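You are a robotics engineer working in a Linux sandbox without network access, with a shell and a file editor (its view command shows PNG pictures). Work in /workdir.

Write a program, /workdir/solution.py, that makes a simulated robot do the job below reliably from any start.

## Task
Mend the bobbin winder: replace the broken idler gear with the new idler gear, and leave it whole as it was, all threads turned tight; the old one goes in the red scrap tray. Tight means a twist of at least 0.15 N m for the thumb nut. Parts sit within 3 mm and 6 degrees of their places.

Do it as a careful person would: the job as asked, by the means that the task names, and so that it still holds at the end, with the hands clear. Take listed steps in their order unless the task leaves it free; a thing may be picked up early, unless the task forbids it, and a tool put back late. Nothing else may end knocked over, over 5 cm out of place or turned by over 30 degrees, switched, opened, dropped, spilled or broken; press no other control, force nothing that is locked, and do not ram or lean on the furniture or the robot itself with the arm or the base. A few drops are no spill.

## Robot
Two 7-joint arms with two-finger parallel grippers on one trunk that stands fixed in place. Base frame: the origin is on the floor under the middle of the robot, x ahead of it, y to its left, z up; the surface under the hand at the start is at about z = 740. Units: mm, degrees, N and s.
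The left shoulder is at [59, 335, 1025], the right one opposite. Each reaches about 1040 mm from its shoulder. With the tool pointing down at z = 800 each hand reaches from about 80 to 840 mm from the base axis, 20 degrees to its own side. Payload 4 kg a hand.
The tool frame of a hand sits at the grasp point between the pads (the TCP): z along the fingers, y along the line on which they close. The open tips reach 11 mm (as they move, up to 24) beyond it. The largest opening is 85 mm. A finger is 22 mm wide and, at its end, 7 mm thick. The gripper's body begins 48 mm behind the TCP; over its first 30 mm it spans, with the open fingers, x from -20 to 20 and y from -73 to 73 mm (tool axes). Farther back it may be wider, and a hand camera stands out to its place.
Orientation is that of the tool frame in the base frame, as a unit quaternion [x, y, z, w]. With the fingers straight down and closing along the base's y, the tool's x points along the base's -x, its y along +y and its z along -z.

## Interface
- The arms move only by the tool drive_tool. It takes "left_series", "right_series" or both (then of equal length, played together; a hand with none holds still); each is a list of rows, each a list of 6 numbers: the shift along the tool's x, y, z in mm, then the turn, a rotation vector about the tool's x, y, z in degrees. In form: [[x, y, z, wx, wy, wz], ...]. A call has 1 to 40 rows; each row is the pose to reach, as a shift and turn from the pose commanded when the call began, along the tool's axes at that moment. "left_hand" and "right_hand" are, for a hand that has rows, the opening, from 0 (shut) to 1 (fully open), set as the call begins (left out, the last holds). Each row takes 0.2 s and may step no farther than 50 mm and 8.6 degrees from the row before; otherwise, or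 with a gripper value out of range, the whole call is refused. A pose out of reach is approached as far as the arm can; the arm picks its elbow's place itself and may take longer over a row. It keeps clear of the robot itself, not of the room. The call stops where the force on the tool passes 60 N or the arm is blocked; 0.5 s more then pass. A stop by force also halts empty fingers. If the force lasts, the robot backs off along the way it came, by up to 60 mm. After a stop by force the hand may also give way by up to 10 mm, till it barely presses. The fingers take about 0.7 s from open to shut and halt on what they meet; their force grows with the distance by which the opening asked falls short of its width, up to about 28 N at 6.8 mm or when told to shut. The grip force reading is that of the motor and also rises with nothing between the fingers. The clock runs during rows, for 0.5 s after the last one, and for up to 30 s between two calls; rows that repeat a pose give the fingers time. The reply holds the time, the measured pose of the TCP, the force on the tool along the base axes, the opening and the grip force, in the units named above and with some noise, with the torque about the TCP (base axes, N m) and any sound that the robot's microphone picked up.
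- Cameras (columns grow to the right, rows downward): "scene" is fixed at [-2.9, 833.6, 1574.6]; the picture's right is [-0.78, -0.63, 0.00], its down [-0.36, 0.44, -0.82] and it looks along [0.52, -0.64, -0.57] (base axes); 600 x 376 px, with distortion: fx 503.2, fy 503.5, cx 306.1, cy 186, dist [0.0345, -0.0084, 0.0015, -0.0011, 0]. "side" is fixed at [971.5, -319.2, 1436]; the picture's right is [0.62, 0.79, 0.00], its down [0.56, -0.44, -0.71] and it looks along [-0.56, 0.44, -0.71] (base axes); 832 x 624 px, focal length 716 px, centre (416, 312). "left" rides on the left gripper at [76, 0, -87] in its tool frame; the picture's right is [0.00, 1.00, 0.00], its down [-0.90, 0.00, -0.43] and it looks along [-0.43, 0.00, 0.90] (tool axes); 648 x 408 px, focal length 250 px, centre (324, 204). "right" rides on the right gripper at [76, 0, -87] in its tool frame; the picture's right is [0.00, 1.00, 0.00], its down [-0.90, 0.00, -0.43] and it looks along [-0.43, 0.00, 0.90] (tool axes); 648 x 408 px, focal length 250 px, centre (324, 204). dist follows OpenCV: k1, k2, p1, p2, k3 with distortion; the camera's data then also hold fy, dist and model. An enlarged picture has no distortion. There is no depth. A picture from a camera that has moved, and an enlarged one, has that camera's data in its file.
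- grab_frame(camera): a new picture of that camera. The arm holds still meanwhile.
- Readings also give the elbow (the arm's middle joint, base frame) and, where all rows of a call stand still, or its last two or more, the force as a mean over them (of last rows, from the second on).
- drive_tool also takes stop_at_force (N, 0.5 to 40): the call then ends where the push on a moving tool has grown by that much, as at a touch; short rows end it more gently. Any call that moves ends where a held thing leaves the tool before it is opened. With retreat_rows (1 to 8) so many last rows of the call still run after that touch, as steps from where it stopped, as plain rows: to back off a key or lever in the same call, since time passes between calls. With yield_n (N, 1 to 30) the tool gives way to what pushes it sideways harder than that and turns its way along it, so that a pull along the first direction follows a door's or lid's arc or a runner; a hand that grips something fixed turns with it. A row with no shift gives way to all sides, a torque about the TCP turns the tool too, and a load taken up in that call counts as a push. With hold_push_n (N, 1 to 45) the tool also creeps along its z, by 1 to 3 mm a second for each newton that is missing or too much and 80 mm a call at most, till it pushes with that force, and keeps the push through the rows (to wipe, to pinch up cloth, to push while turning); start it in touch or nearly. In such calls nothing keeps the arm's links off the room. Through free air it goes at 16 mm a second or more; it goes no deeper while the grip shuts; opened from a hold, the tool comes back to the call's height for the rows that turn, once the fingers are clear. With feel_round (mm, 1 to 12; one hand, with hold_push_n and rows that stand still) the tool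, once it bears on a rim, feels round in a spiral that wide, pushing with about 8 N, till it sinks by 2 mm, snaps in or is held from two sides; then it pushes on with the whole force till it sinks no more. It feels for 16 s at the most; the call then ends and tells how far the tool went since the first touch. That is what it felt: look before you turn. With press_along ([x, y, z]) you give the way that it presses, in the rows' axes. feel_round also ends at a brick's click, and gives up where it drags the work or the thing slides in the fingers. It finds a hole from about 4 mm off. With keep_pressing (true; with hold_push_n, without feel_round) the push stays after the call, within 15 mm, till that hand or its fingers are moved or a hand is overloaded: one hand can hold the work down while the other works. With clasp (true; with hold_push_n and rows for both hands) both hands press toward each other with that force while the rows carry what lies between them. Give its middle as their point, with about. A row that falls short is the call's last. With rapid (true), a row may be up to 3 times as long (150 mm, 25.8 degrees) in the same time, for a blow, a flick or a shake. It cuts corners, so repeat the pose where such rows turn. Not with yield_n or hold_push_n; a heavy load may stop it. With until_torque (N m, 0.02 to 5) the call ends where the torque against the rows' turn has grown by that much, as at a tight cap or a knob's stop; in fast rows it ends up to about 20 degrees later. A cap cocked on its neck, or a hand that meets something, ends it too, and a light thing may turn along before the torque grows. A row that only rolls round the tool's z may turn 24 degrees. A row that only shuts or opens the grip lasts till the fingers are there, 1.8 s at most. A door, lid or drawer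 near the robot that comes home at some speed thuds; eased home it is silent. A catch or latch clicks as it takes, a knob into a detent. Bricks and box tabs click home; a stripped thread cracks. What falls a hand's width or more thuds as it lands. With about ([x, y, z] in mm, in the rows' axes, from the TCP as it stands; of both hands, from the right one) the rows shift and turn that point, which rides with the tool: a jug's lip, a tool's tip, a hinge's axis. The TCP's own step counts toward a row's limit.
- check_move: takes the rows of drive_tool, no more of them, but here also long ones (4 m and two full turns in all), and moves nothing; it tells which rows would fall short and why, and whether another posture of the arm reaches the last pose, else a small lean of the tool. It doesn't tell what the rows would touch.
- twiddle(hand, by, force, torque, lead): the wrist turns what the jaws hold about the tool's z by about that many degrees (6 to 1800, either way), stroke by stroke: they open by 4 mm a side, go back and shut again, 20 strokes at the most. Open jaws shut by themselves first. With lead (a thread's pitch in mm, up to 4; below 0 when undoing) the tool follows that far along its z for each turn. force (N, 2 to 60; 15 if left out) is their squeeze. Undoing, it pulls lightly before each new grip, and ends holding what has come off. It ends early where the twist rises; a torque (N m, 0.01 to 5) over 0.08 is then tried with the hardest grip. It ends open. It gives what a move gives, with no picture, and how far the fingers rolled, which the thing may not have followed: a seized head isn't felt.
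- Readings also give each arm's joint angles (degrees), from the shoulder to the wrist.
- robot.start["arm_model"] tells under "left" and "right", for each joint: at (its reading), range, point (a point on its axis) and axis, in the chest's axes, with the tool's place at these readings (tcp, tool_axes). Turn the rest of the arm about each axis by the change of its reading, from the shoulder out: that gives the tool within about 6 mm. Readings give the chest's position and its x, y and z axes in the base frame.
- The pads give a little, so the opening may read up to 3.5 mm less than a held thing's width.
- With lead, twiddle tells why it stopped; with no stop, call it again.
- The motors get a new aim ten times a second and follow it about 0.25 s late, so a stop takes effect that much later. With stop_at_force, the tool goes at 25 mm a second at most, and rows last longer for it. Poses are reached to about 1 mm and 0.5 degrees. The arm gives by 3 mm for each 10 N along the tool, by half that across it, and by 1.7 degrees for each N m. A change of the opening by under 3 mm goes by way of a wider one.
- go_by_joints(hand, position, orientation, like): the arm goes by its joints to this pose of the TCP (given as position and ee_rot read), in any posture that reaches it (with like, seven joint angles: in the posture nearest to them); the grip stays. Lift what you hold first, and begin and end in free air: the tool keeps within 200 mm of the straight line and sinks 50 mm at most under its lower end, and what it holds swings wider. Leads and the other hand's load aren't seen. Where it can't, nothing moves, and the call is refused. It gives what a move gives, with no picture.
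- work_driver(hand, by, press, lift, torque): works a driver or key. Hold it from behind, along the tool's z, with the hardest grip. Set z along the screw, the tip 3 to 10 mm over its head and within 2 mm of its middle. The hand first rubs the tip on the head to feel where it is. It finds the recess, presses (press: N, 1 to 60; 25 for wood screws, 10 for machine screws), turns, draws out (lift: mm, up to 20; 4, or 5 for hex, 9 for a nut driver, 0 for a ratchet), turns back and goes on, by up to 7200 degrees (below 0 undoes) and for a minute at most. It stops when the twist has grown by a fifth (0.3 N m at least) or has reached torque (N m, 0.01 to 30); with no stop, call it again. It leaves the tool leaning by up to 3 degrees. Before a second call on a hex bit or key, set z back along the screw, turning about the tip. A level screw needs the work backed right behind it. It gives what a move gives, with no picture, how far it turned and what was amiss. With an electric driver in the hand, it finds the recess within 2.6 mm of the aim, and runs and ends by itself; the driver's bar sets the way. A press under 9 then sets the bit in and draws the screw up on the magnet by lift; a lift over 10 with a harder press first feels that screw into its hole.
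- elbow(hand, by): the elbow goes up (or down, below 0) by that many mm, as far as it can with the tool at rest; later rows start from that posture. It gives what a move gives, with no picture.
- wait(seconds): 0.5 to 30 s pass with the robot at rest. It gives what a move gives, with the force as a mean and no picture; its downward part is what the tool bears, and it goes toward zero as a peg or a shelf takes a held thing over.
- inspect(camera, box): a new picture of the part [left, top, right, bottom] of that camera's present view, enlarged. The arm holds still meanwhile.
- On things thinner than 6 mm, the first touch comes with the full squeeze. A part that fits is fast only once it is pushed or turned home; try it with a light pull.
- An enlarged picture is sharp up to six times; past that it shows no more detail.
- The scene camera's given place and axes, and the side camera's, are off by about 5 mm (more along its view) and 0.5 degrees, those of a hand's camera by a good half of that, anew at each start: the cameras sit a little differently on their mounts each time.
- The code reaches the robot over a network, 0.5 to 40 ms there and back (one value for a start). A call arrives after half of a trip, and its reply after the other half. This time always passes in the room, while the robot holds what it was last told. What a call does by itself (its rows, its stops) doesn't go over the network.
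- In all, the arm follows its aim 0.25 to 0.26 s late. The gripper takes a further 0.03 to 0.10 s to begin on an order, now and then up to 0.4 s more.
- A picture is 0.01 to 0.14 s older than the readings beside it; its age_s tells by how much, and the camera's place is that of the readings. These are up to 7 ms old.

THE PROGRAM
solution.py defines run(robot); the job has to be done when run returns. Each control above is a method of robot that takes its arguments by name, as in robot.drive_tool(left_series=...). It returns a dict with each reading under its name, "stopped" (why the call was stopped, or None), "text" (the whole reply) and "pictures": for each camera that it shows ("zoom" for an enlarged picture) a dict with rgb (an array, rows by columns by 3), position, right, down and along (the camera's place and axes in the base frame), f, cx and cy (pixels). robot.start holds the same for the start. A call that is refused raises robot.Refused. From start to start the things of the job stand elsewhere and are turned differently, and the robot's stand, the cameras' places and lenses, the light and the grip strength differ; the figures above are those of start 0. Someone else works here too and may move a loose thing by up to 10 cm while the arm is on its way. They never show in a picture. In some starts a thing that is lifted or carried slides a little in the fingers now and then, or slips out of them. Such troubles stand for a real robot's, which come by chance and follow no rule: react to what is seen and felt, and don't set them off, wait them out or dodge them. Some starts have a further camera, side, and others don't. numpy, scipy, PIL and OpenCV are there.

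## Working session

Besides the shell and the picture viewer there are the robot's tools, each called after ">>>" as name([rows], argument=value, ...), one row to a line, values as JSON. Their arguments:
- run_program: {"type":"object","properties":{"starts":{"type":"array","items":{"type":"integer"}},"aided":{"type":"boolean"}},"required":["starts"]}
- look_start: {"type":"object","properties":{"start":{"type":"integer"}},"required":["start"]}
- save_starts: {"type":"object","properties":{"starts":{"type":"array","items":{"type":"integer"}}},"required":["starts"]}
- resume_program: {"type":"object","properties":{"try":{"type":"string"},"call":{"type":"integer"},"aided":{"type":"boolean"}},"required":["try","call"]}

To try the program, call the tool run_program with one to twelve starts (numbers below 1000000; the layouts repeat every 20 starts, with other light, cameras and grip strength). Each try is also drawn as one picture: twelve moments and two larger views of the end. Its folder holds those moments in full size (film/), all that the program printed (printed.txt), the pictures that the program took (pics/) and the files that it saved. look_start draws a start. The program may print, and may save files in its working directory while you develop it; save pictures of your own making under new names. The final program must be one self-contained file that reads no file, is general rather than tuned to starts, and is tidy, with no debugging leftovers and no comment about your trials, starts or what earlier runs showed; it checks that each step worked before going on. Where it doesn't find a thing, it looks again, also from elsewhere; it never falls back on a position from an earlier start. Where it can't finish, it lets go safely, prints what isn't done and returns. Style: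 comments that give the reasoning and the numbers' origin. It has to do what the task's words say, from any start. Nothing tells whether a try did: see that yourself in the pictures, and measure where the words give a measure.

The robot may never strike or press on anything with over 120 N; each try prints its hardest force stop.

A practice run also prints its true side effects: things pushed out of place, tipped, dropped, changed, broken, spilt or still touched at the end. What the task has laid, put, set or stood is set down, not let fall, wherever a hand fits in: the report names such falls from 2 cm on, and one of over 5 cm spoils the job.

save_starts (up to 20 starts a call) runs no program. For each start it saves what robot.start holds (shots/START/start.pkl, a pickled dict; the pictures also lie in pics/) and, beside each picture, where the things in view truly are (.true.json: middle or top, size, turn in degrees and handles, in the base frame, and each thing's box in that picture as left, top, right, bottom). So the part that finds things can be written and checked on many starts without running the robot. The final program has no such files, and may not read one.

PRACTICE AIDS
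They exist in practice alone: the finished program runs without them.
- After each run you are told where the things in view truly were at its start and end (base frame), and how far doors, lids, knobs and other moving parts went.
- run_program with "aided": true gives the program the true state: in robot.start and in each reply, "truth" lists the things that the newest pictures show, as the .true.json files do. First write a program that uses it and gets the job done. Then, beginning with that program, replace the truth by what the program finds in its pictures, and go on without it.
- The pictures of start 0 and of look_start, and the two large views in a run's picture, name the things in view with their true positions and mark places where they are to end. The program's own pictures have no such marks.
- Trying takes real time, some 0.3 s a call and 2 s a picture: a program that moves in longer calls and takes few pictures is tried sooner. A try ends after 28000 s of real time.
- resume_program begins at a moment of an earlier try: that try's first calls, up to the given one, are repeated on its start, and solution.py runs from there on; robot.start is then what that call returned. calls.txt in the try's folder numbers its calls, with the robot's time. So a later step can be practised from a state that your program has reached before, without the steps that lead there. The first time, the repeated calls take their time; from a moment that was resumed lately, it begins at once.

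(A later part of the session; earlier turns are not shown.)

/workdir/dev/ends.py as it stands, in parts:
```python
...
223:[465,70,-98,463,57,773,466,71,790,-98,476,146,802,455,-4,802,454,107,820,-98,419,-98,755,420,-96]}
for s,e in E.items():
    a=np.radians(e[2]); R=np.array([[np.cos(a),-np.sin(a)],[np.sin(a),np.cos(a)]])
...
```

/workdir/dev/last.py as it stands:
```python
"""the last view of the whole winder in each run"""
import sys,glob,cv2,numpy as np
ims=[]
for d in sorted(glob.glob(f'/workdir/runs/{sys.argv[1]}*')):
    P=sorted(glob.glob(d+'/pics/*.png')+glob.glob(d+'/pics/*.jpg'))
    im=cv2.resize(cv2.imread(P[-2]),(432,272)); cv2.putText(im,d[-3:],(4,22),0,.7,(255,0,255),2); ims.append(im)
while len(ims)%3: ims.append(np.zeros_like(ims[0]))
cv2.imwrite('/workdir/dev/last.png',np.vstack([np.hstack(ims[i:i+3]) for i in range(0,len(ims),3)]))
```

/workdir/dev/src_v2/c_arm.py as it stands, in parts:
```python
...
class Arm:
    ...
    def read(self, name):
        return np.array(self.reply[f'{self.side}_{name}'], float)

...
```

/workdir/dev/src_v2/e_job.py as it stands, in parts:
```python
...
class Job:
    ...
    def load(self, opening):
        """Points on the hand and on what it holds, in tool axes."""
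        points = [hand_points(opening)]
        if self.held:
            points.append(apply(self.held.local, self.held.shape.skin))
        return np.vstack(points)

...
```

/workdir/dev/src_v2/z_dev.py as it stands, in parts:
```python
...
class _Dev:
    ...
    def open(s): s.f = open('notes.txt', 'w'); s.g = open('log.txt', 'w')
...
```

View /workdir/dev/last.png

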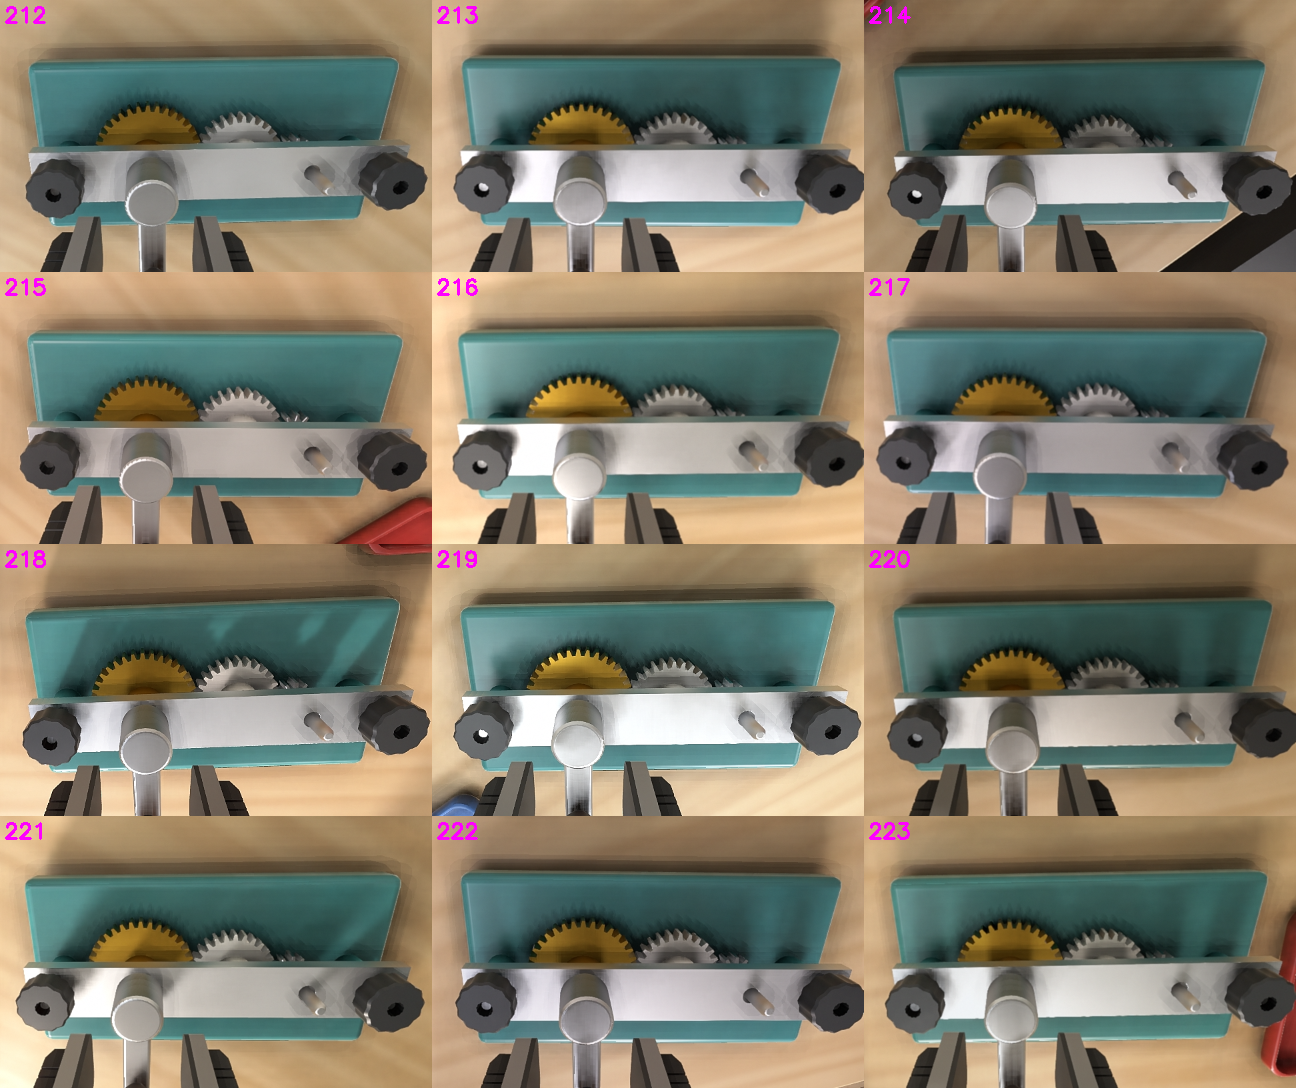

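>>> run_program(starts=[224,225,226,227,228,229,230,231,232,233,234,235])

```text
start 224: the program ran to its end; ended at 854 s after 504 calls; force stops 0; side effects: none; picture: runs/038_start224/film.png
truly, at the start (base frame, mm): bobbin winder bed middle [350.0, 113.0, 773.0], turned -142.0 degrees; drive gear middle [378.0, 134.0, 784.0], turned -142.0 degrees; spindle gear middle [316.0, 86.0, 787.0], turned -142.0 degrees; idler gear middle [499.0, 288.0, 751.0], turned 85.0 degrees; bridge plate middle [351.0, 113.0, 790.0], turned -142.0 degrees; thumb nut middle [411.0, 160.0, 802.0], turned -142.0 degrees; thumb nut middle [291.0, 67.0, 802.0], turned -142.0 degrees; crank middle [368.0, 148.0, 820.0], turned -142.0 degrees; broken idler gear middle [340.0, 105.0, 773.0], turned -142.0 degrees; red scrap tray top [495.0, -71.0, 744.0], turned 101.0 degrees; scrap tray middle [495.0, -71.0, 748.0], turned -79.0 degrees; spares dish middle [421.0, 419.0, 748.0], turned -97.0 degrees; bobbin winder leaflet middle [681.0, 180.0, 873.0], turned -95.0 degrees
truly, at the end (base frame, mm): bobbin winder bed middle [349.0, 114.0, 773.0], turned -142.0 degrees; drive gear middle [377.0, 136.0, 784.0], turned -142.0 degrees; spindle gear middle [315.0, 88.0, 787.0], turned -142.0 degrees; idler gear middle [339.0, 106.0, 773.0], turned -128.0 degrees; bridge plate middle [349.0, 115.0, 790.0], turned -142.0 degrees; thumb nut middle [410.0, 162.0, 802.0], turned 92.0 degrees; thumb nut middle [290.0, 68.0, 802.0], turned 57.0 degrees; crank middle [366.0, 149.0, 820.0], turned -142.0 degrees; broken idler gear middle [494.0, -72.0, 755.0], turned -120.0 degrees; red scrap tray top [495.0, -71.0, 744.0], turned 101.0 degrees; scrap tray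 middle [495.0, -71.0, 748.0], turned -79.0 degrees; bobbin winder leaflet middle [681.0, 180.0, 873.0], turned -95.0 degrees; spares dish middle [421.0, 419.0, 748.0], turned -97.0 degrees
the new gear has left the fingers; going on from there
A thumb nut holds a twist of 0.32 N m.
A thumb nut holds a twist of 0.39 N m.
the crank needs a new grip; going on from there
The bobbin winder is mended.

start 225: the program ran to its end; ended at 734 s after 450 calls; force stops 0; side effects: none; picture: runs/038_start225/film.png
truly, at the start (base frame, mm): bobbin winder bed middle [466.0, 48.0, 773.0], turned -89.0 degrees; drive gear middle [465.0, 83.0, 784.0], turned -89.0 degrees; spindle gear middle [466.0, 5.0, 787.0], turned -89.0 degrees; idler gear middle [641.0, 188.0, 751.0], turned -17.0 degrees; bridge plate middle [465.0, 49.0, 790.0], turned -89.0 degrees; thumb nut middle [464.0, 125.0, 802.0], turned -89.0 degrees; thumb nut middle [467.0, -27.0, 802.0], turned -89.0 degrees; crank middle [448.0, 83.0, 820.0], turned -89.0 degrees; broken idler gear middle [466.0, 35.0, 773.0], turned -89.0 degrees; red scrap tray top [613.0, 46.0, 744.0], turned -85.0 degrees; spares dish middle [541.0, 269.0, 748.0], turned -97.0 degrees; scrap tray middle [613.0, 46.0, 748.0], turned 95.0 degrees
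truly, at the end (base frame, mm): bobbin winder bed middle [464.0, 50.0, 773.0], turned -89.0 degrees; drive gear middle [464.0, 86.0, 784.0], turned -90.0 degrees; spindle gear middle [465.0, 7.0, 787.0], turned -90.0 degrees; idler gear middle [465.0, 37.0, 773.0], turned -13.0 degrees; bridge plate middle [464.0, 51.0, 790.0], turned -89.0 degrees; thumb nut middle [463.0, 127.0, 802.0], turned 171.0 degrees; thumb nut middle [465.0, -25.0, 802.0], turned 47.0 degrees; crank middle [447.0, 86.0, 820.0], turned -90.0 degrees; broken idler gear middle [614.0, 45.0, 755.0], turned -90.0 degrees; red scrap tray top [613.0, 46.0, 744.0], turned -85.0 degrees; scrap tray middle [613.0, 46.0, 748.0], turned 95.0 degrees; spares dish middle [541.0, 269.0, 748.0], turned -97.0 degrees; bobbin winder leaflet middle [826.0, 41.0, 873.0], turned -87.0 degrees
A thumb nut holds a twist of 0.29 N m.
A thumb nut holds a twist of 0.29 N m.
The bobbin winder is mended.

start 226: the program ran to its end; ended at 708 s after 429 calls; force stops 0; side effects: none; picture: runs/038_start226/film.png
truly, at the start (base frame, mm): bobbin winder bed middle [446.0, 79.0, 773.0], turned -92.0 degrees; drive gear middle [447.0, 114.0, 784.0], turned -92.0 degrees; spindle gear middle [444.0, 36.0, 787.0], turned -92.0 degrees; idler gear middle [450.0, 221.0, 751.0], turned -2.0 degrees; bridge plate middle [446.0, 80.0, 790.0], turned -92.0 degrees; thumb nut middle [449.0, 156.0, 802.0], turned -92.0 degrees; thumb nut middle [443.0, 4.0, 802.0], turned -92.0 degrees; crank middle [431.0, 114.0, 820.0], turned -92.0 degrees; broken idler gear middle [446.0, 66.0, 773.0], turned -92.0 degrees; red scrap tray top [553.0, -162.0, 744.0], turned 78.0 degrees; spares dish middle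 [470.0, 320.0, 748.0], turned -97.0 degrees; bobbin winder leaflet middle [749.0, 97.0, 873.0], turned -83.0 degrees; scrap tray middle [553.0, -162.0, 748.0], turned -102.0 degrees
truly, at the end (base frame, mm): bobbin winder bed middle [445.0, 79.0, 773.0], turned -92.0 degrees; drive gear middle [446.0, 114.0, 784.0], turned -93.0 degrees; spindle gear middle [443.0, 36.0, 787.0], turned -93.0 degrees; idler gear middle [444.0, 66.0, 773.0], turned 23.0 degrees; bridge plate middle [444.0, 80.0, 790.0], turned -92.0 degrees; thumb nut middle [448.0, 156.0, 802.0], turned 126.0 degrees; thumb nut middle [442.0, 4.0, 802.0], turned 29.0 degrees; crank middle [430.0, 114.0, 820.0], turned -92.0 degrees; broken idler gear middle [552.0, -163.0, 755.0], turned -120.0 degrees; red scrap tray top [553.0, -162.0, 744.0], turned 78.0 degrees; spares dish middle [470.0, 320.0, 748.0], turned -97.0 degrees; bobbin winder leaflet middle [749.0, 97.0, 873.0], turned -83.0 degrees; scrap tray middle [553.0, -162.0, 748.0], turned -102.0 degrees
A thumb nut holds a twist of 0.26 N m.
A thumb nut holds a twist of 0.44 N m.
The bobbin winder is mended.

start 227: the program ran to its end; ended at 727 s after 426 calls; force stops 0; side effects: none; picture: runs/038_start227/film.png
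truly, at the start (base frame, mm): bobbin winder bed middle [551.0, 208.0, 773.0], turned -124.0 degrees; drive gear middle [571.0, 237.0, 784.0], turned -124.0 degrees; spindle gear middle [526.0, 173.0, 787.0], turned -124.0 degrees; idler gear middle [622.0, 442.0, 751.0], turned 154.0 degrees; bridge plate middle [551.0, 209.0, 790.0], turned -124.0 degrees; thumb nut middle [594.0, 272.0, 802.0], turned -124.0 degrees; thumb nut middle [508.0, 146.0, 802.0], turned -124.0 degrees; crank middle [557.0, 247.0, 820.0], turned -124.0 degrees; broken idler gear middle [543.0, 197.0, 773.0], turned -124.0 degrees; red scrap tray top [596.0, -107.0, 744.0], turned 109.0 degrees; spares dish middle [497.0, 410.0, 748.0], turned -90.0 degrees; scrap tray middle [596.0, -107.0, 748.0], turned -71.0 degrees; bobbin winder leaflet middle [786.0, 203.0, 873.0], turned -94.0 degrees
truly, at the end (base frame, mm): bobbin winder bed middle [549.0, 209.0, 773.0], turned -124.0 degrees; drive gear middle [569.0, 238.0, 784.0], turned -124.0 degrees; spindle gear middle [525.0, 174.0, 787.0], turned -124.0 degrees; idler gear middle [541.0, 198.0, 773.0], turned 146.0 degrees; bridge plate middle [550.0, 210.0, 790.0], turned -124.0 degrees; thumb nut middle [593.0, 273.0, 802.0], turned 3.0 degrees; thumb nut middle [507.0, 147.0, 802.0], turned 37.0 degrees; crank middle [555.0, 248.0, 820.0], turned -125.0 degrees; broken idler gear middle [594.0, -108.0, 755.0], turned -120.0 degrees; red scrap tray top [596.0, -107.0, 744.0], turned 109.0 degrees; bobbin winder leaflet middle [786.0, 203.0, 873.0], turned -94.0 degrees; spares dish middle [497.0, 410.0, 748.0], turned -90.0 degrees; scrap tray middle [596.0, -107.0, 748.0], turned -71.0 degrees
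A thumb nut holds a twist of 0.38 N m.
A thumb nut holds a twist of 0.29 N m.
The bobbin winder is mended.

start 228: the program ran to its end; ended at 722 s after 423 calls; force stops 0; side effects: none; picture: runs/038_start228/film.png
truly, at the start (base frame, mm): bobbin winder bed middle [501.0, 20.0, 773.0], turned -123.0 degrees; drive gear middle [520.0, 49.0, 784.0], turned -123.0 degrees; spindle gear middle [478.0, -17.0, 787.0], turned -123.0 degrees; idler gear middle [369.0, 205.0, 751.0], turned -162.0 degrees; bridge plate middle [502.0, 20.0, 790.0], turned -123.0 degrees; thumb nut middle [543.0, 84.0, 802.0], turned -123.0 degrees; thumb nut middle [460.0, -43.0, 802.0], turned -123.0 degrees; crank middle [506.0, 58.0, 820.0], turned -123.0 degrees; broken idler gear middle [494.0, 9.0, 773.0], turned -123.0 degrees; red scrap tray top [596.0, -177.0, 744.0], turned 74.0 degrees; spares dish middle [531.0, 321.0, 748.0], turned -72.0 degrees; scrap tray middle [596.0, -177.0, 748.0], turned -106.0 degrees; bobbin winder leaflet middle [786.0, 76.0, 873.0], turned -89.0 degrees
truly, at the end (base frame, mm): bobbin winder bed middle [501.0, 21.0, 773.0], turned -123.0 degrees; drive gear middle [520.0, 50.0, 784.0], turned -123.0 degrees; spindle gear middle [477.0, -15.0, 787.0], turned -123.0 degrees; idler gear middle [493.0, 9.0, 773.0], turned 159.0 degrees; bridge plate middle [500.0, 21.0, 790.0], turned -123.0 degrees; thumb nut middle [543.0, 85.0, 802.0], turned 127.0 degrees; thumb nut middle [460.0, -42.0, 802.0], turned 3.0 degrees; crank middle [506.0, 59.0, 820.0], turned -125.0 degrees; broken idler gear middle [595.0, -177.0, 755.0], turned -88.0 degrees; red scrap tray top [596.0, -177.0, 744.0], turned 74.0 degrees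; bobbin winder leaflet middle [786.0, 76.0, 873.0], turned -89.0 degrees; scrap tray middle [596.0, -177.0, 748.0], turned -106.0 degrees; spares dish middle [531.0, 321.0, 748.0], turned -72.0 degrees
A thumb nut holds a twist of 0.47 N m.
A thumb nut holds a twist of 0.35 N m.
The bobbin winder is mended.

start 229: the program ran to its end; ended at 722 s after 425 calls; force stops 0; side effects: none; picture: runs/038_start229/film.png
truly, at the start (base frame, mm): bobbin winder bed middle [492.0, -26.0, 773.0], turned -54.0 degrees; drive gear middle [471.0, 2.0, 784.0], turned -54.0 degrees; spindle gear middle [517.0, -61.0, 787.0], turned -54.0 degrees; idler gear middle [536.0, 161.0, 751.0], turned -62.0 degrees; bridge plate middle [491.0, -25.0, 790.0], turned -54.0 degrees; thumb nut middle [447.0, 37.0, 802.0], turned -54.0 degrees; thumb nut middle [536.0, -87.0, 802.0], turned -54.0 degrees; crank middle [458.0, -7.0, 820.0], turned -54.0 degrees; broken idler gear middle [499.0, -36.0, 773.0], turned -54.0 degrees; red scrap tray top [538.0, -233.0, 744.0], turned 93.0 degrees; bobbin winder leaflet middle [742.0, 27.0, 873.0], turned -80.0 degrees; spares dish middle [482.0, 277.0, 748.0], turned -62.0 degrees; scrap tray middle [538.0, -233.0, 748.0], turned -87.0 degrees
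truly, at the end (base frame, mm): bobbin winder bed middle [491.0, -25.0, 773.0], turned -54.0 degrees; drive gear middle [471.0, 3.0, 784.0], turned -55.0 degrees; spindle gear middle [516.0, -60.0, 787.0], turned -54.0 degrees; idler gear middle [499.0, -36.0, 773.0], turned -93.0 degrees; bridge plate middle [491.0, -24.0, 790.0], turned -54.0 degrees; thumb nut middle [446.0, 38.0, 802.0], turned -135.0 degrees; thumb nut middle [535.0, -86.0, 802.0], turned 107.0 degrees; crank middle [457.0, -7.0, 820.0], turned -54.0 degrees; broken idler gear middle [530.0, -232.0, 755.0], turned -32.0 degrees; red scrap tray top [538.0, -233.0, 744.0], turned 93.0 degrees; bobbin winder leaflet middle [742.0, 27.0, 873.0], turned -80.0 degrees; scrap tray middle [538.0, -233.0, 748.0], turned -87.0 degrees; spares dish middle [482.0, 277.0, 748.0], turned -62.0 degrees
the thumb nut has slid in the fingers; going on from there
A thumb nut holds a twist of 0.39 N m.
A thumb nut holds a twist of 0.35 N m.
The bobbin winder is mended.

start 230: the program ran to its end; ended at 824 s after 478 calls; force stops 0; side effects: none; picture: runs/038_start230/film.png
truly, at the start (base frame, mm): bobbin winder bed middle [459.0, 139.0, 773.0], turned -91.0 degrees; drive gear middle [460.0, 174.0, 784.0], turned -91.0 degrees; spindle gear middle [458.0, 96.0, 787.0], turned -91.0 degrees; idler gear middle [478.0, 299.0, 751.0], turned 107.0 degrees; bridge plate middle [459.0, 140.0, 790.0], turned -91.0 degrees; thumb nut middle [461.0, 216.0, 802.0], turned -91.0 degrees; thumb nut middle [458.0, 64.0, 802.0], turned -91.0 degrees; crank middle [443.0, 175.0, 820.0], turned -91.0 degrees; broken idler gear middle [459.0, 126.0, 773.0], turned -91.0 degrees; red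 scrap tray top [476.0, -54.0, 744.0], turned 76.0 degrees; scrap tray middle [476.0, -54.0, 748.0], turned -104.0 degrees; bobbin winder leaflet middle [689.0, 166.0, 873.0], turned -84.0 degrees; spares dish middle [417.0, 420.0, 748.0], turned -89.0 degrees
truly, at the end (base frame, mm): bobbin winder bed middle [459.0, 140.0, 773.0], turned -92.0 degrees; drive gear middle [460.0, 175.0, 784.0], turned -92.0 degrees; spindle gear middle [457.0, 97.0, 787.0], turned -92.0 degrees; idler gear middle [458.0, 127.0, 773.0], turned -87.0 degrees; bridge plate middle [459.0, 141.0, 790.0], turned -92.0 degrees; thumb nut middle [461.0, 217.0, 802.0], turned -145.0 degrees; thumb nut middle [456.0, 65.0, 802.0], turned -1.0 degrees; crank middle [443.0, 175.0, 820.0], turned -92.0 degrees; broken idler gear middle [475.0, -55.0, 755.0], turned -90.0 degrees; red scrap tray top [476.0, -54.0, 744.0], turned 76.0 degrees; bobbin winder leaflet middle [689.0, 166.0, 873.0], turned -84.0 degrees; scrap tray middle [476.0, -54.0, 748.0], turned -104.0 degrees; spares dish middle [417.0, 420.0, 748.0], turned -89.0 degrees
the fingers missed the new gear; going on from there
A thumb nut holds a twist of 0.33 N m.
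A thumb nut holds a twist of 0.42 N m.
The bobbin winder is mended.

start 231: the program ran to its end; ended at 745 s after 429 calls; force stops 0; side effects: none; picture: runs/038_start231/film.png
truly, at the start (base frame, mm): bobbin winder bed middle [659.0, 59.0, 773.0], turned -102.0 degrees; drive gear middle [666.0, 94.0, 784.0], turned -102.0 degrees; spindle gear middle [650.0, 17.0, 787.0], turned -102.0 degrees; idler gear middle [508.0, 85.0, 751.0], turned 151.0 degrees; bridge plate middle [659.0, 60.0, 790.0], turned -102.0 degrees; thumb nut middle [674.0, 135.0, 802.0], turned -102.0 degrees; thumb nut middle [643.0, -14.0, 802.0], turned -102.0 degrees; crank middle [649.0, 97.0, 820.0], turned -102.0 degrees; broken idler gear middle [656.0, 47.0, 773.0], turned -102.0 degrees; red scrap tray top [447.0, -92.0, 744.0], turned -42.0 degrees; spares dish middle [583.0, 279.0, 748.0], turned -72.0 degrees; scrap tray middle [447.0, -92.0, 748.0], turned 138.0 degrees; bobbin winder leaflet middle [852.0, 60.0, 873.0], turned -92.0 degrees
truly, at the end (base frame, mm): bobbin winder bed middle [657.0, 60.0, 773.0], turned -102.0 degrees; drive gear middle [664.0, 93.0, 784.0], turned -103.0 degrees; spindle gear middle [648.0, 18.0, 787.0], turned -102.0 degrees; idler gear middle [654.0, 47.0, 773.0], turned 130.0 degrees; bridge plate middle [657.0, 61.0, 790.0], turned -102.0 degrees; thumb nut middle [673.0, 135.0, 802.0], turned 158.0 degrees; thumb nut middle [641.0, -14.0, 802.0], turned 60.0 degrees; crank middle [648.0, 97.0, 820.0], turned -103.0 degrees; broken idler gear middle [447.0, -93.0, 755.0], turned -82.0 degrees; red scrap tray top [447.0, -92.0, 744.0], turned -42.0 degrees; bobbin winder leaflet middle [852.0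, 60.0, 873.0], turned -92.0 degrees; spares dish middle [583.0, 279.0, 748.0], turned -72.0 degrees; scrap tray middle [447.0, -92.0, 748.0], turned 138.0 degrees
A thumb nut holds a twist of 0.37 N m.
A thumb nut holds a twist of 0.35 N m.
The bobbin winder is mended.

start 232: the program ran to its end; ended at 745 s after 461 calls; force stops 0; side effects: none; picture: runs/038_start232/film.png
truly, at the start (base frame, mm): bobbin winder bed middle [364.0, 108.0, 773.0], turned -55.0 degrees; drive gear middle [344.0, 136.0, 784.0], turned -55.0 degrees; spindle gear middle [388.0, 72.0, 787.0], turned -55.0 degrees; idler gear middle [367.0, 509.0, 751.0], turned 64.0 degrees; bridge plate middle [363.0, 109.0, 790.0], turned -55.0 degrees; thumb nut middle [320.0, 171.0, 802.0], turned -55.0 degrees; thumb nut middle [407.0, 46.0, 802.0], turned -55.0 degrees; crank middle [330.0, 127.0, 820.0], turned -55.0 degrees; broken idler gear middle [371.0, 97.0, 773.0], turned -55.0 degrees; red scrap tray top [476.0, -74.0, 744.0], turned 89.0 degrees; bobbin winder leaflet middle [690.0, 189.0, 873.0], turned -98.0 degrees; spares dish middle [397.0, 410.0, 748.0], turned -90.0 degrees; scrap tray middle [476.0, -74.0, 748.0], turned -91.0 degrees
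truly, at the end (base frame, mm): bobbin winder bed middle [361.0, 113.0, 773.0], turned -56.0 degrees; drive gear middle [342.0, 142.0, 784.0], turned -57.0 degrees; spindle gear middle [385.0, 78.0, 787.0], turned -56.0 degrees; idler gear middle [369.0, 103.0, 773.0], turned 72.0 degrees; bridge plate middle [360.0, 114.0, 790.0], turned -56.0 degrees; thumb nut middle [319.0, 177.0, 802.0], turned -171.0 degrees; thumb nut middle [403.0, 51.0, 802.0], turned 113.0 degrees; crank middle [328.0, 133.0, 820.0], turned -56.0 degrees; broken idler gear middle [476.0, -75.0, 755.0], turned -60.0 degrees; red scrap tray top [476.0, -74.0, 744.0], turned 89.0 degrees; scrap tray middle [476.0, -74.0, 748.0], turned -91.0 degrees; spares dish middle [397.0, 410.0, 748.0], turned -90.0 degrees; bobbin winder leaflet middle [690.0, 189.0, 873.0], turned -98.0 degrees
A thumb nut holds a twist of 0.26 N m.
A thumb nut holds a twist of 0.41 N m.
The bobbin winder is mended.

start 233: the program ran to its end; ended at 716 s after 442 calls; force stops 0; side effects: none; picture: runs/038_start233/film.png
truly, at the start (base frame, mm): bobbin winder bed middle [459.0, 82.0, 773.0], turned -113.0 degrees; drive gear middle [473.0, 115.0, 784.0], turned -113.0 degrees; spindle gear middle [442.0, 43.0, 787.0], turned -113.0 degrees; idler gear middle [455.0, 252.0, 751.0], turned -20.0 degrees; bridge plate middle [459.0, 83.0, 790.0], turned -113.0 degrees; thumb nut middle [489.0, 153.0, 802.0], turned -113.0 degrees; thumb nut middle [430.0, 13.0, 802.0], turned -113.0 degrees; crank middle [457.0, 121.0, 820.0], turned -113.0 degrees; broken idler gear middle [454.0, 70.0, 773.0], turned -113.0 degrees; red scrap tray top [538.0, -103.0, 744.0], turned 82.0 degrees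; scrap tray middle [538.0, -103.0, 748.0], turned -98.0 degrees; bobbin winder leaflet middle [728.0, 166.0, 873.0], turned -85.0 degrees; spares dish middle [446.0, 364.0, 748.0], turned -87.0 degrees
truly, at the end (base frame, mm): bobbin winder bed middle [459.0, 84.0, 773.0], turned -114.0 degrees; drive gear middle [473.0, 116.0, 784.0], turned -113.0 degrees; spindle gear middle [442.0, 45.0, 787.0], turned -114.0 degrees; idler gear middle [454.0, 72.0, 773.0], turned -50.0 degrees; bridge plate middle [459.0, 85.0, 790.0], turned -113.0 degrees; thumb nut middle [490.0, 155.0, 802.0], turned -179.0 degrees; thumb nut middle [429.0, 15.0, 802.0], turned 59.0 degrees; crank middle [458.0, 122.0, 820.0], turned -113.0 degrees; broken idler gear middle [538.0, -105.0, 755.0], turned -90.0 degrees; red scrap tray top [538.0, -103.0, 744.0], turned 82.0 degrees; bobbin winder leaflet middle [728.0, 166.0, 873.0], turned -85.0 degrees; scrap tray middle [538.0, -103.0, 748.0], turned -98.0 degrees; spares dish middle [446.0, 364.0, 748.0], turned -87.0 degrees
the bridge plate has slid in the fingers; going on from there
A thumb nut holds a twist of 0.30 N m.
A thumb nut holds a twist of 0.31 N m.
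The bobbin winder is mended.

start 234: the program ran to its end; ended at 1047 s after 575 calls; force stops 0; side effects: none; picture: runs/038_start234/film.png
truly, at the start (base frame, mm): bobbin winder bed middle [320.0, 106.0, 773.0], turned -136.0 degrees; drive gear middle [345.0, 130.0, 784.0], turned -136.0 degrees; spindle gear middle [289.0, 76.0, 787.0], turned -136.0 degrees; idler gear middle [427.0, 285.0, 751.0], turned -57.0 degrees; bridge plate middle [321.0, 107.0, 790.0], turned -136.0 degrees; thumb nut middle [375.0, 160.0, 802.0], turned -136.0 degrees; thumb nut middle [266.0, 54.0, 802.0], turned -136.0 degrees; crank middle [333.0, 143.0, 820.0], turned -136.0 degrees; broken idler gear middle [310.0, 97.0, 773.0], turned -136.0 degrees; red scrap tray top [500.0, 121.0, 744.0], turned -9.0 degrees; spares dish middle [387.0, 418.0, 748.0], turned -96.0 degrees; bobbin winder leaflet middle [696.0, 185.0, 873.0], turned -96.0 degrees; scrap tray middle [500.0, 121.0, 748.0], turned 171.0 degrees
truly, at the end (base frame, mm): bobbin winder bed middle [318.0, 109.0, 773.0], turned -135.0 degrees; drive gear middle [343.0, 133.0, 784.0], turned -134.0 degrees; spindle gear middle [287.0, 79.0, 787.0], turned -135.0 degrees; idler gear middle [309.0, 100.0, 773.0], turned -84.0 degrees; bridge plate middle [319.0, 110.0, 790.0], turned -135.0 degrees; thumb nut middle [372.0, 163.0, 802.0], turned 127.0 degrees; thumb nut middle [265.0, 56.0, 802.0], turned 59.0 degrees; crank middle [331.0, 145.0, 820.0], turned -135.0 degrees; broken idler gear middle [499.0, 120.0, 755.0], turned -120.0 degrees; red scrap tray top [500.0, 121.0, 744.0], turned -9.0 degrees; scrap tray middle [500.0, 121.0, 748.0], turned 171.0 degrees; spares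 dish middle [387.0, 418.0, 748.0], turned -96.0 degrees; bobbin winder leaflet middle [696.0, 185.0, 873.0], turned -96.0 degrees
the crank has left the fingers; going on from there
the crank was laid down for a better grip; going on from there
the crank has left the fingers; going on from there
the crank was laid down for a better grip; going on from there
the hand fell short of its goal (None); going on from there
A thumb nut holds a twist of 0.37 N m.
A thumb nut holds a twist of 0.33 N m.
The bobbin winder is mended.

start 235: the program ran to its end; ended at 812 s after 464 calls; force stops 0; side effects: none; picture: runs/038_start235/film.png
truly, at the start (base frame, mm): bobbin winder bed middle [452.0, 115.0, 773.0], turned -42.0 degrees; drive gear middle [426.0, 138.0, 784.0], turned -42.0 degrees; spindle gear middle [484.0, 86.0, 787.0], turned -42.0 degrees; idler gear middle [266.0, 246.0, 751.0], turned 154.0 degrees; bridge plate middle [451.0, 115.0, 790.0], turned -42.0 degrees; thumb nut middle [394.0, 166.0, 802.0], turned -42.0 degrees; thumb nut middle [508.0, 65.0, 802.0], turned -42.0 degrees; crank middle [414.0, 125.0, 820.0], turned -42.0 degrees; broken idler gear middle [461.0, 106.0, 773.0], turned -42.0 degrees; red scrap tray top [475.0, -77.0, 744.0], turned 88.0 degrees; scrap tray middle [475.0, -77.0, 748.0], turned -92.0 degrees; spares dish middle [428.0, 428.0, 748.0], turned -90.0 degrees; bobbin winder leaflet middle [706.0, 162.0, 873.0], turned -83.0 degrees
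truly, at the end (base frame, mm): bobbin winder bed middle [451.0, 116.0, 773.0], turned -42.0 degrees; drive gear middle [425.0, 139.0, 784.0], turned -42.0 degrees; spindle gear middle [483.0, 87.0, 787.0], turned -41.0 degrees; idler gear middle [461.0, 107.0, 773.0], turned 163.0 degrees; bridge plate middle [451.0, 116.0, 790.0], turned -41.0 degrees; thumb nut middle [393.0, 167.0, 802.0], turned 166.0 degrees; thumb nut middle [507.0, 66.0, 802.0], turned 144.0 degrees; crank middle [414.0, 126.0, 820.0], turned -41.0 degrees; broken idler gear middle [475.0, -78.0, 755.0], turned -70.0 degrees; red scrap tray top [475.0, -77.0, 744.0], turned 88.0 degrees; bobbin winder leaflet middle [706.0, 162.0, 873.0], turned -83.0 degrees; scrap tray middle [475.0, -77.0, 748.0], turned -92.0 degrees; spares dish middle [428.0, 428.0, 748.0], turned -90.0 degrees
the bridge plate has left the fingers; going on from there
A thumb nut holds a twist of 0.36 N m.
A thumb nut holds a twist of 0.28 N m.
The bobbin winder is mended.
```

```bash
cd /workdir && python3 - <<'EOF'
s=open('dev/ends.py').read()
a=s.index('E={'); b=s.index('for s,e in')
E='''E={224:[349,114,-142,339,106,773,349,115,790,-142,410,162,802,290,68,802,366,149,820,-142,494,-72,755,495,-71],
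225:[464,50,-89,465,37,773,464,51,790,-89,463,127,802,465,-25,802,447,86,820,-90,614,45,755,613,46],
226:[445,79,-92,444,66,773,444,80,790,-92,448,156,802,442,4,802,430,114,820,-92,552,-163,755,553,-162],
227:[549,209,-124,541,198,773,550,210,790,-124,593,273,802,507,147,802,555,248,820,-125,594,-108,755,596,-107],
228:[501,21,-123,493,9,773,500,21,790,-123,543,85,802,460,-42,802,506,59,820,-125,595,-177,755,596,-177],
229:[491,-25,-54,499,-36,773,491,-24,790,-54,446,38,802,535,-86,802,457,-7,820,-54,530,-232,755,538,-233],
230:[459,140,-92,458,127,773,459,141,790,-92,461,217,802,456,65,802,443,175,820,-92,475,-55,755,476,-54],
231:[657,60,-102,654,47,773,657,61,790,-102,673,135,802,641,-14,802,648,97,820,-103,447,-93,755,447,-92],
232:[361,113,-56,369,103,773,360,114,790,-56,319,177,802,403,51,802,328,133,820,-56,476,-75,755,476,-74],
233:[459,84,-114,454,72,773,459,85,790,-113,490,155,802,429,15,802,458,122,820,-113,538,-105,755,538,-103],
234:[318,109,-135,309,100,773,319,110,790,-135,372,163,802,265,56,802,331,145,820,-135,499,120,755,500,121],
235:[451,116,-42,461,107,773,451,116,790,-41,393,167,802,507,66,802,414,126,820,-41,475,-78,755,475,-77]}
'''
exec(s[:a]+E+s[b:])
EOF
python3 dev/last.py 038; head -5 runs/038_start230/calls.txt | cut -c1-250; grep -n -i "stop\|thud" runs/038_start230/calls.txt | cut -c1-200 | head -10
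```

```text
224 mm off: gear 0.2 plate 0.9 nuts 0.7 0.2 crank 0.5 | deg off: plate 0 crank 0 | old gear from tray middle 1
225 mm off: gear 0.8 plate 0.0 nuts 0.3 0.3 crank 1.3 | deg off: plate 0 crank -1 | old gear from tray middle 1
226 mm off: gear 0.5 plate 1.0 nuts 0.3 0.4 crank 0.7 | deg off: plate 0 crank 0 | old gear from tray middle 1
227 mm off: gear 0.8 plate 0.5 nuts 1.0 0.2 crank 0.7 | deg off: plate 0 crank -1 | old gear from tray middle 2
228 mm off: gear 1.4 plate 1.8 nuts 0.6 0.2 crank 0.4 | deg off: plate 0 crank -2 | old gear from tray middle 1
229 mm off: gear 0.6 plate 0.6 nuts 0.8 0.3 crank 0.6 | deg off: plate 0 crank 0 | old gear from tray middle 8
230 mm off: gear 0.5 plate 0.0 nuts 0.7 0.4 crank 0.8 | deg off: plate 0 crank 0 | old gear from tray middle 1
231 mm off: gear 0.4 plate 0.2 nuts 0.3 0.8 crank 0.7 | deg off: plate 0 crank -1 | old gear from tray middle 1
232 mm off: gear 1.1 plate 0.5 nuts 1.1 0.2 crank 0.4 | deg off: plate 0 crank 0 | old gear from tray middle 1
233 mm off: gear 0.3 plate 0.4 nuts 0.7 0.7 crank 0.7 | deg off: plate 1 crank 1 | old gear from tray middle 2
234 mm off: gear 0.3 plate 0.4 nuts 0.6 0.0 crank 0.5 | deg off: plate 0 crank 0 | old gear from tray middle 1
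235 mm off: gear 0.5 plate 1.0 nuts 0.9 0.3 crank 1.1 | deg off: plate 1 crank 1 | old gear from tray middle 1
1 2.8 s go_by_joints
2 18.4 s go_by_joints
3 18.4 s grab_frame
4 20.0 s drive_tool
5 20.0 s grab_frame
```

View /workdir/dev/last.png

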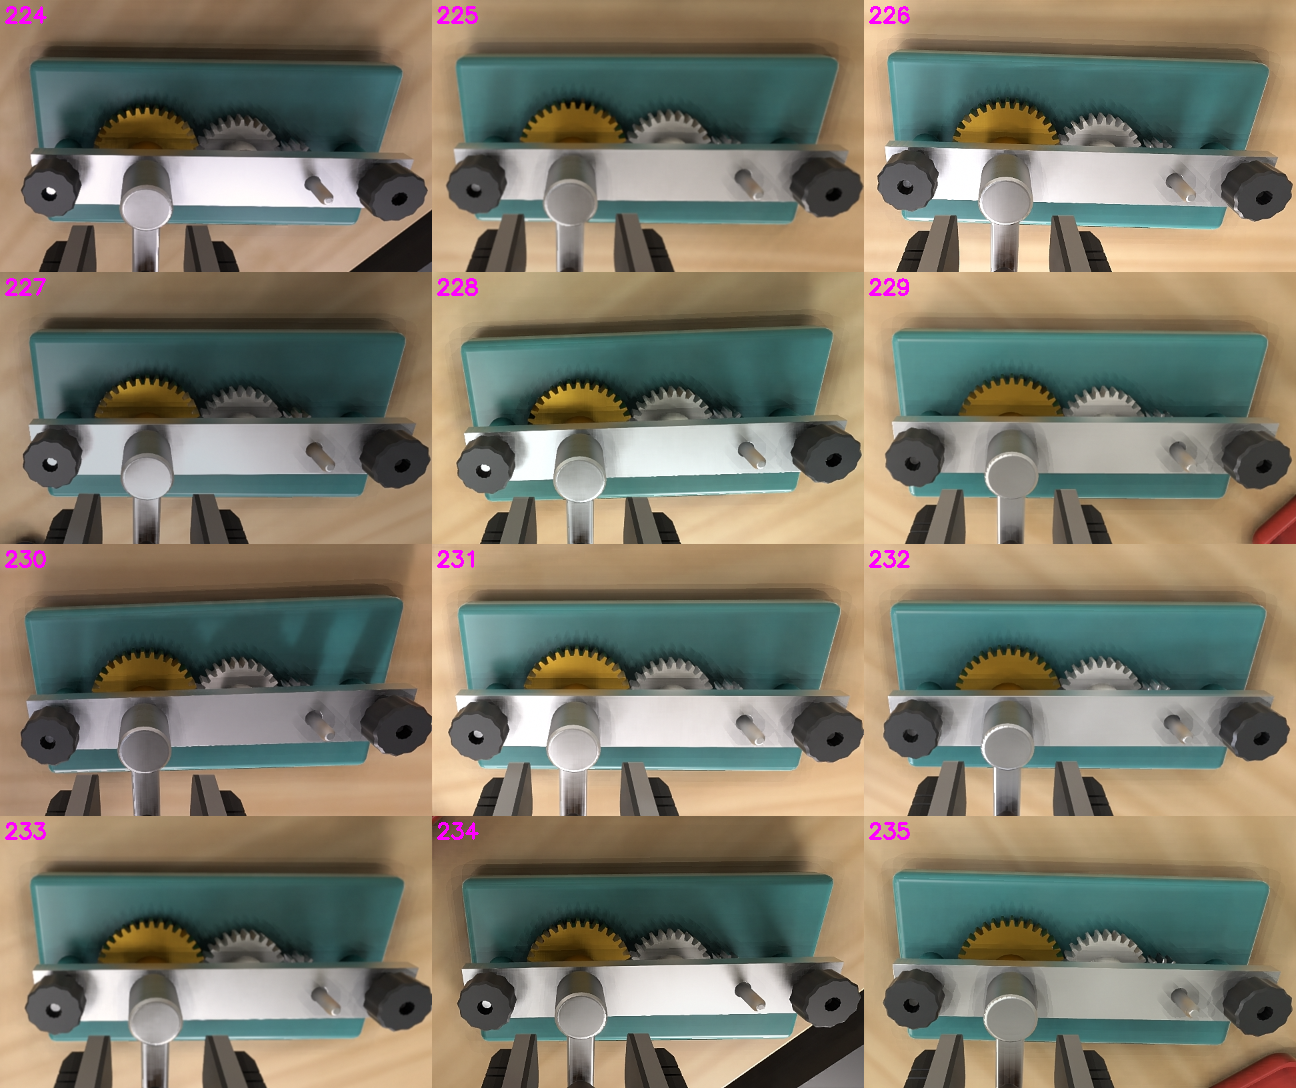

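View /workdir/runs/038_start234/film.png

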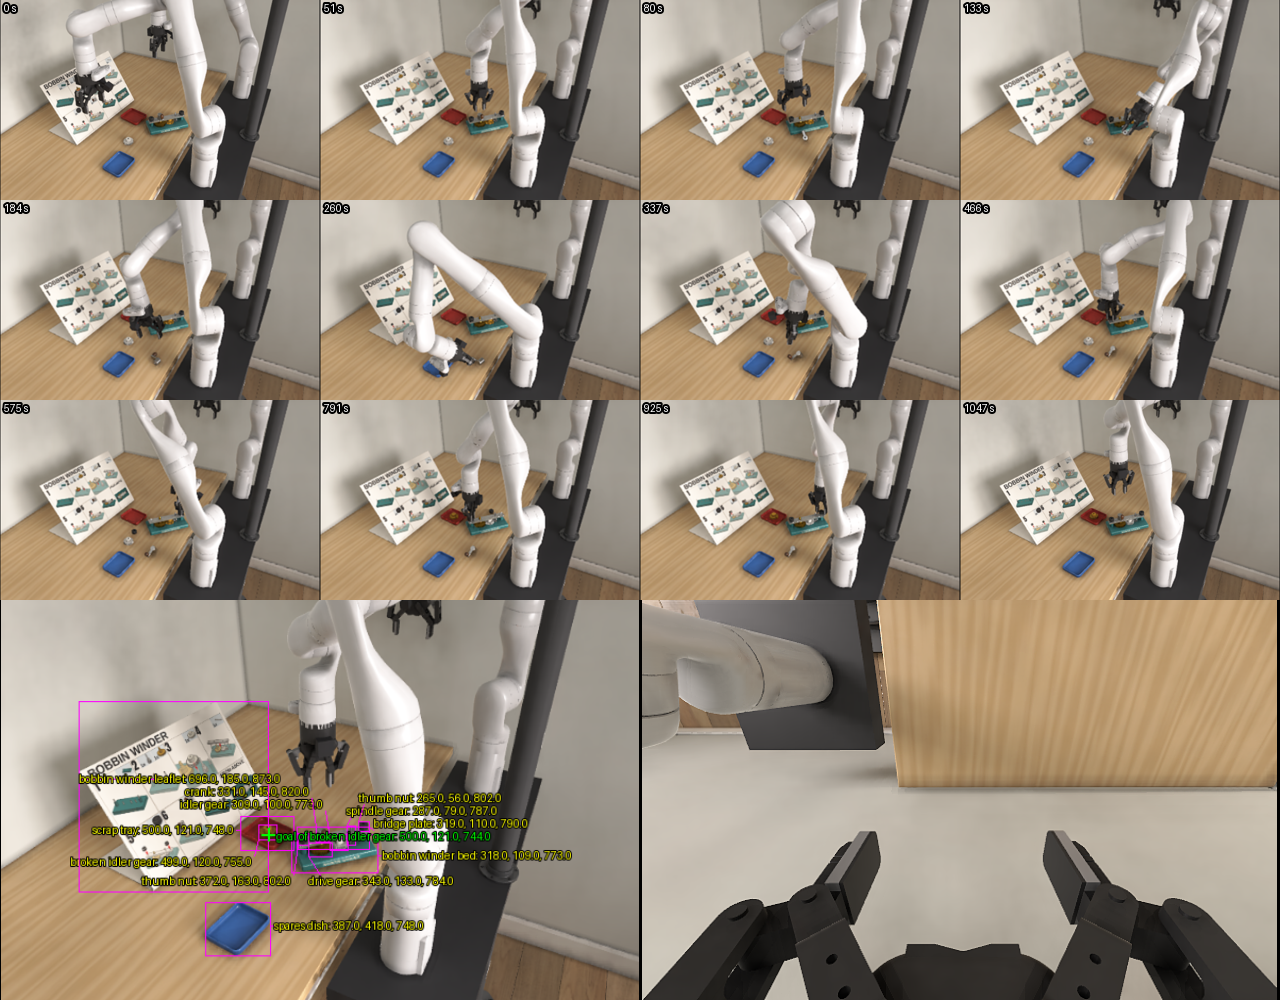

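```bash
cd /workdir && python3 - <<'EOF'
import glob,json,cv2,numpy as np
d='runs/038_start230'
P=sorted(glob.glob(d+'/pics/*.png'))
rows=[]
for p in P:
    j=json.load(open(p[:-4]+'.json')); rows.append((p,np.round(j['position'])))
# the pictures from the tray on
k=next(i for i,(p,c) in enumerate(rows) if i>25 and c[1]<0 and int(p.split('/')[-1][:3])>190)
sel=rows[k+2:k+18]
ims=[]
for p,c in sel:
    im=cv2.resize(cv2.imread(p),(324,204)); cv2.putText(im,p.split('/')[-1][:3]+' '+str(c.astype(int).tolist()),(3,16),0,.5,(255,0,255),1); ims.append(im)
cv2.imwrite('dev/last.png',np.vstack([np.hstack(ims[i:i+4]) for i in range(0,16,4)]))
EOF
```

```text
(no output)
```

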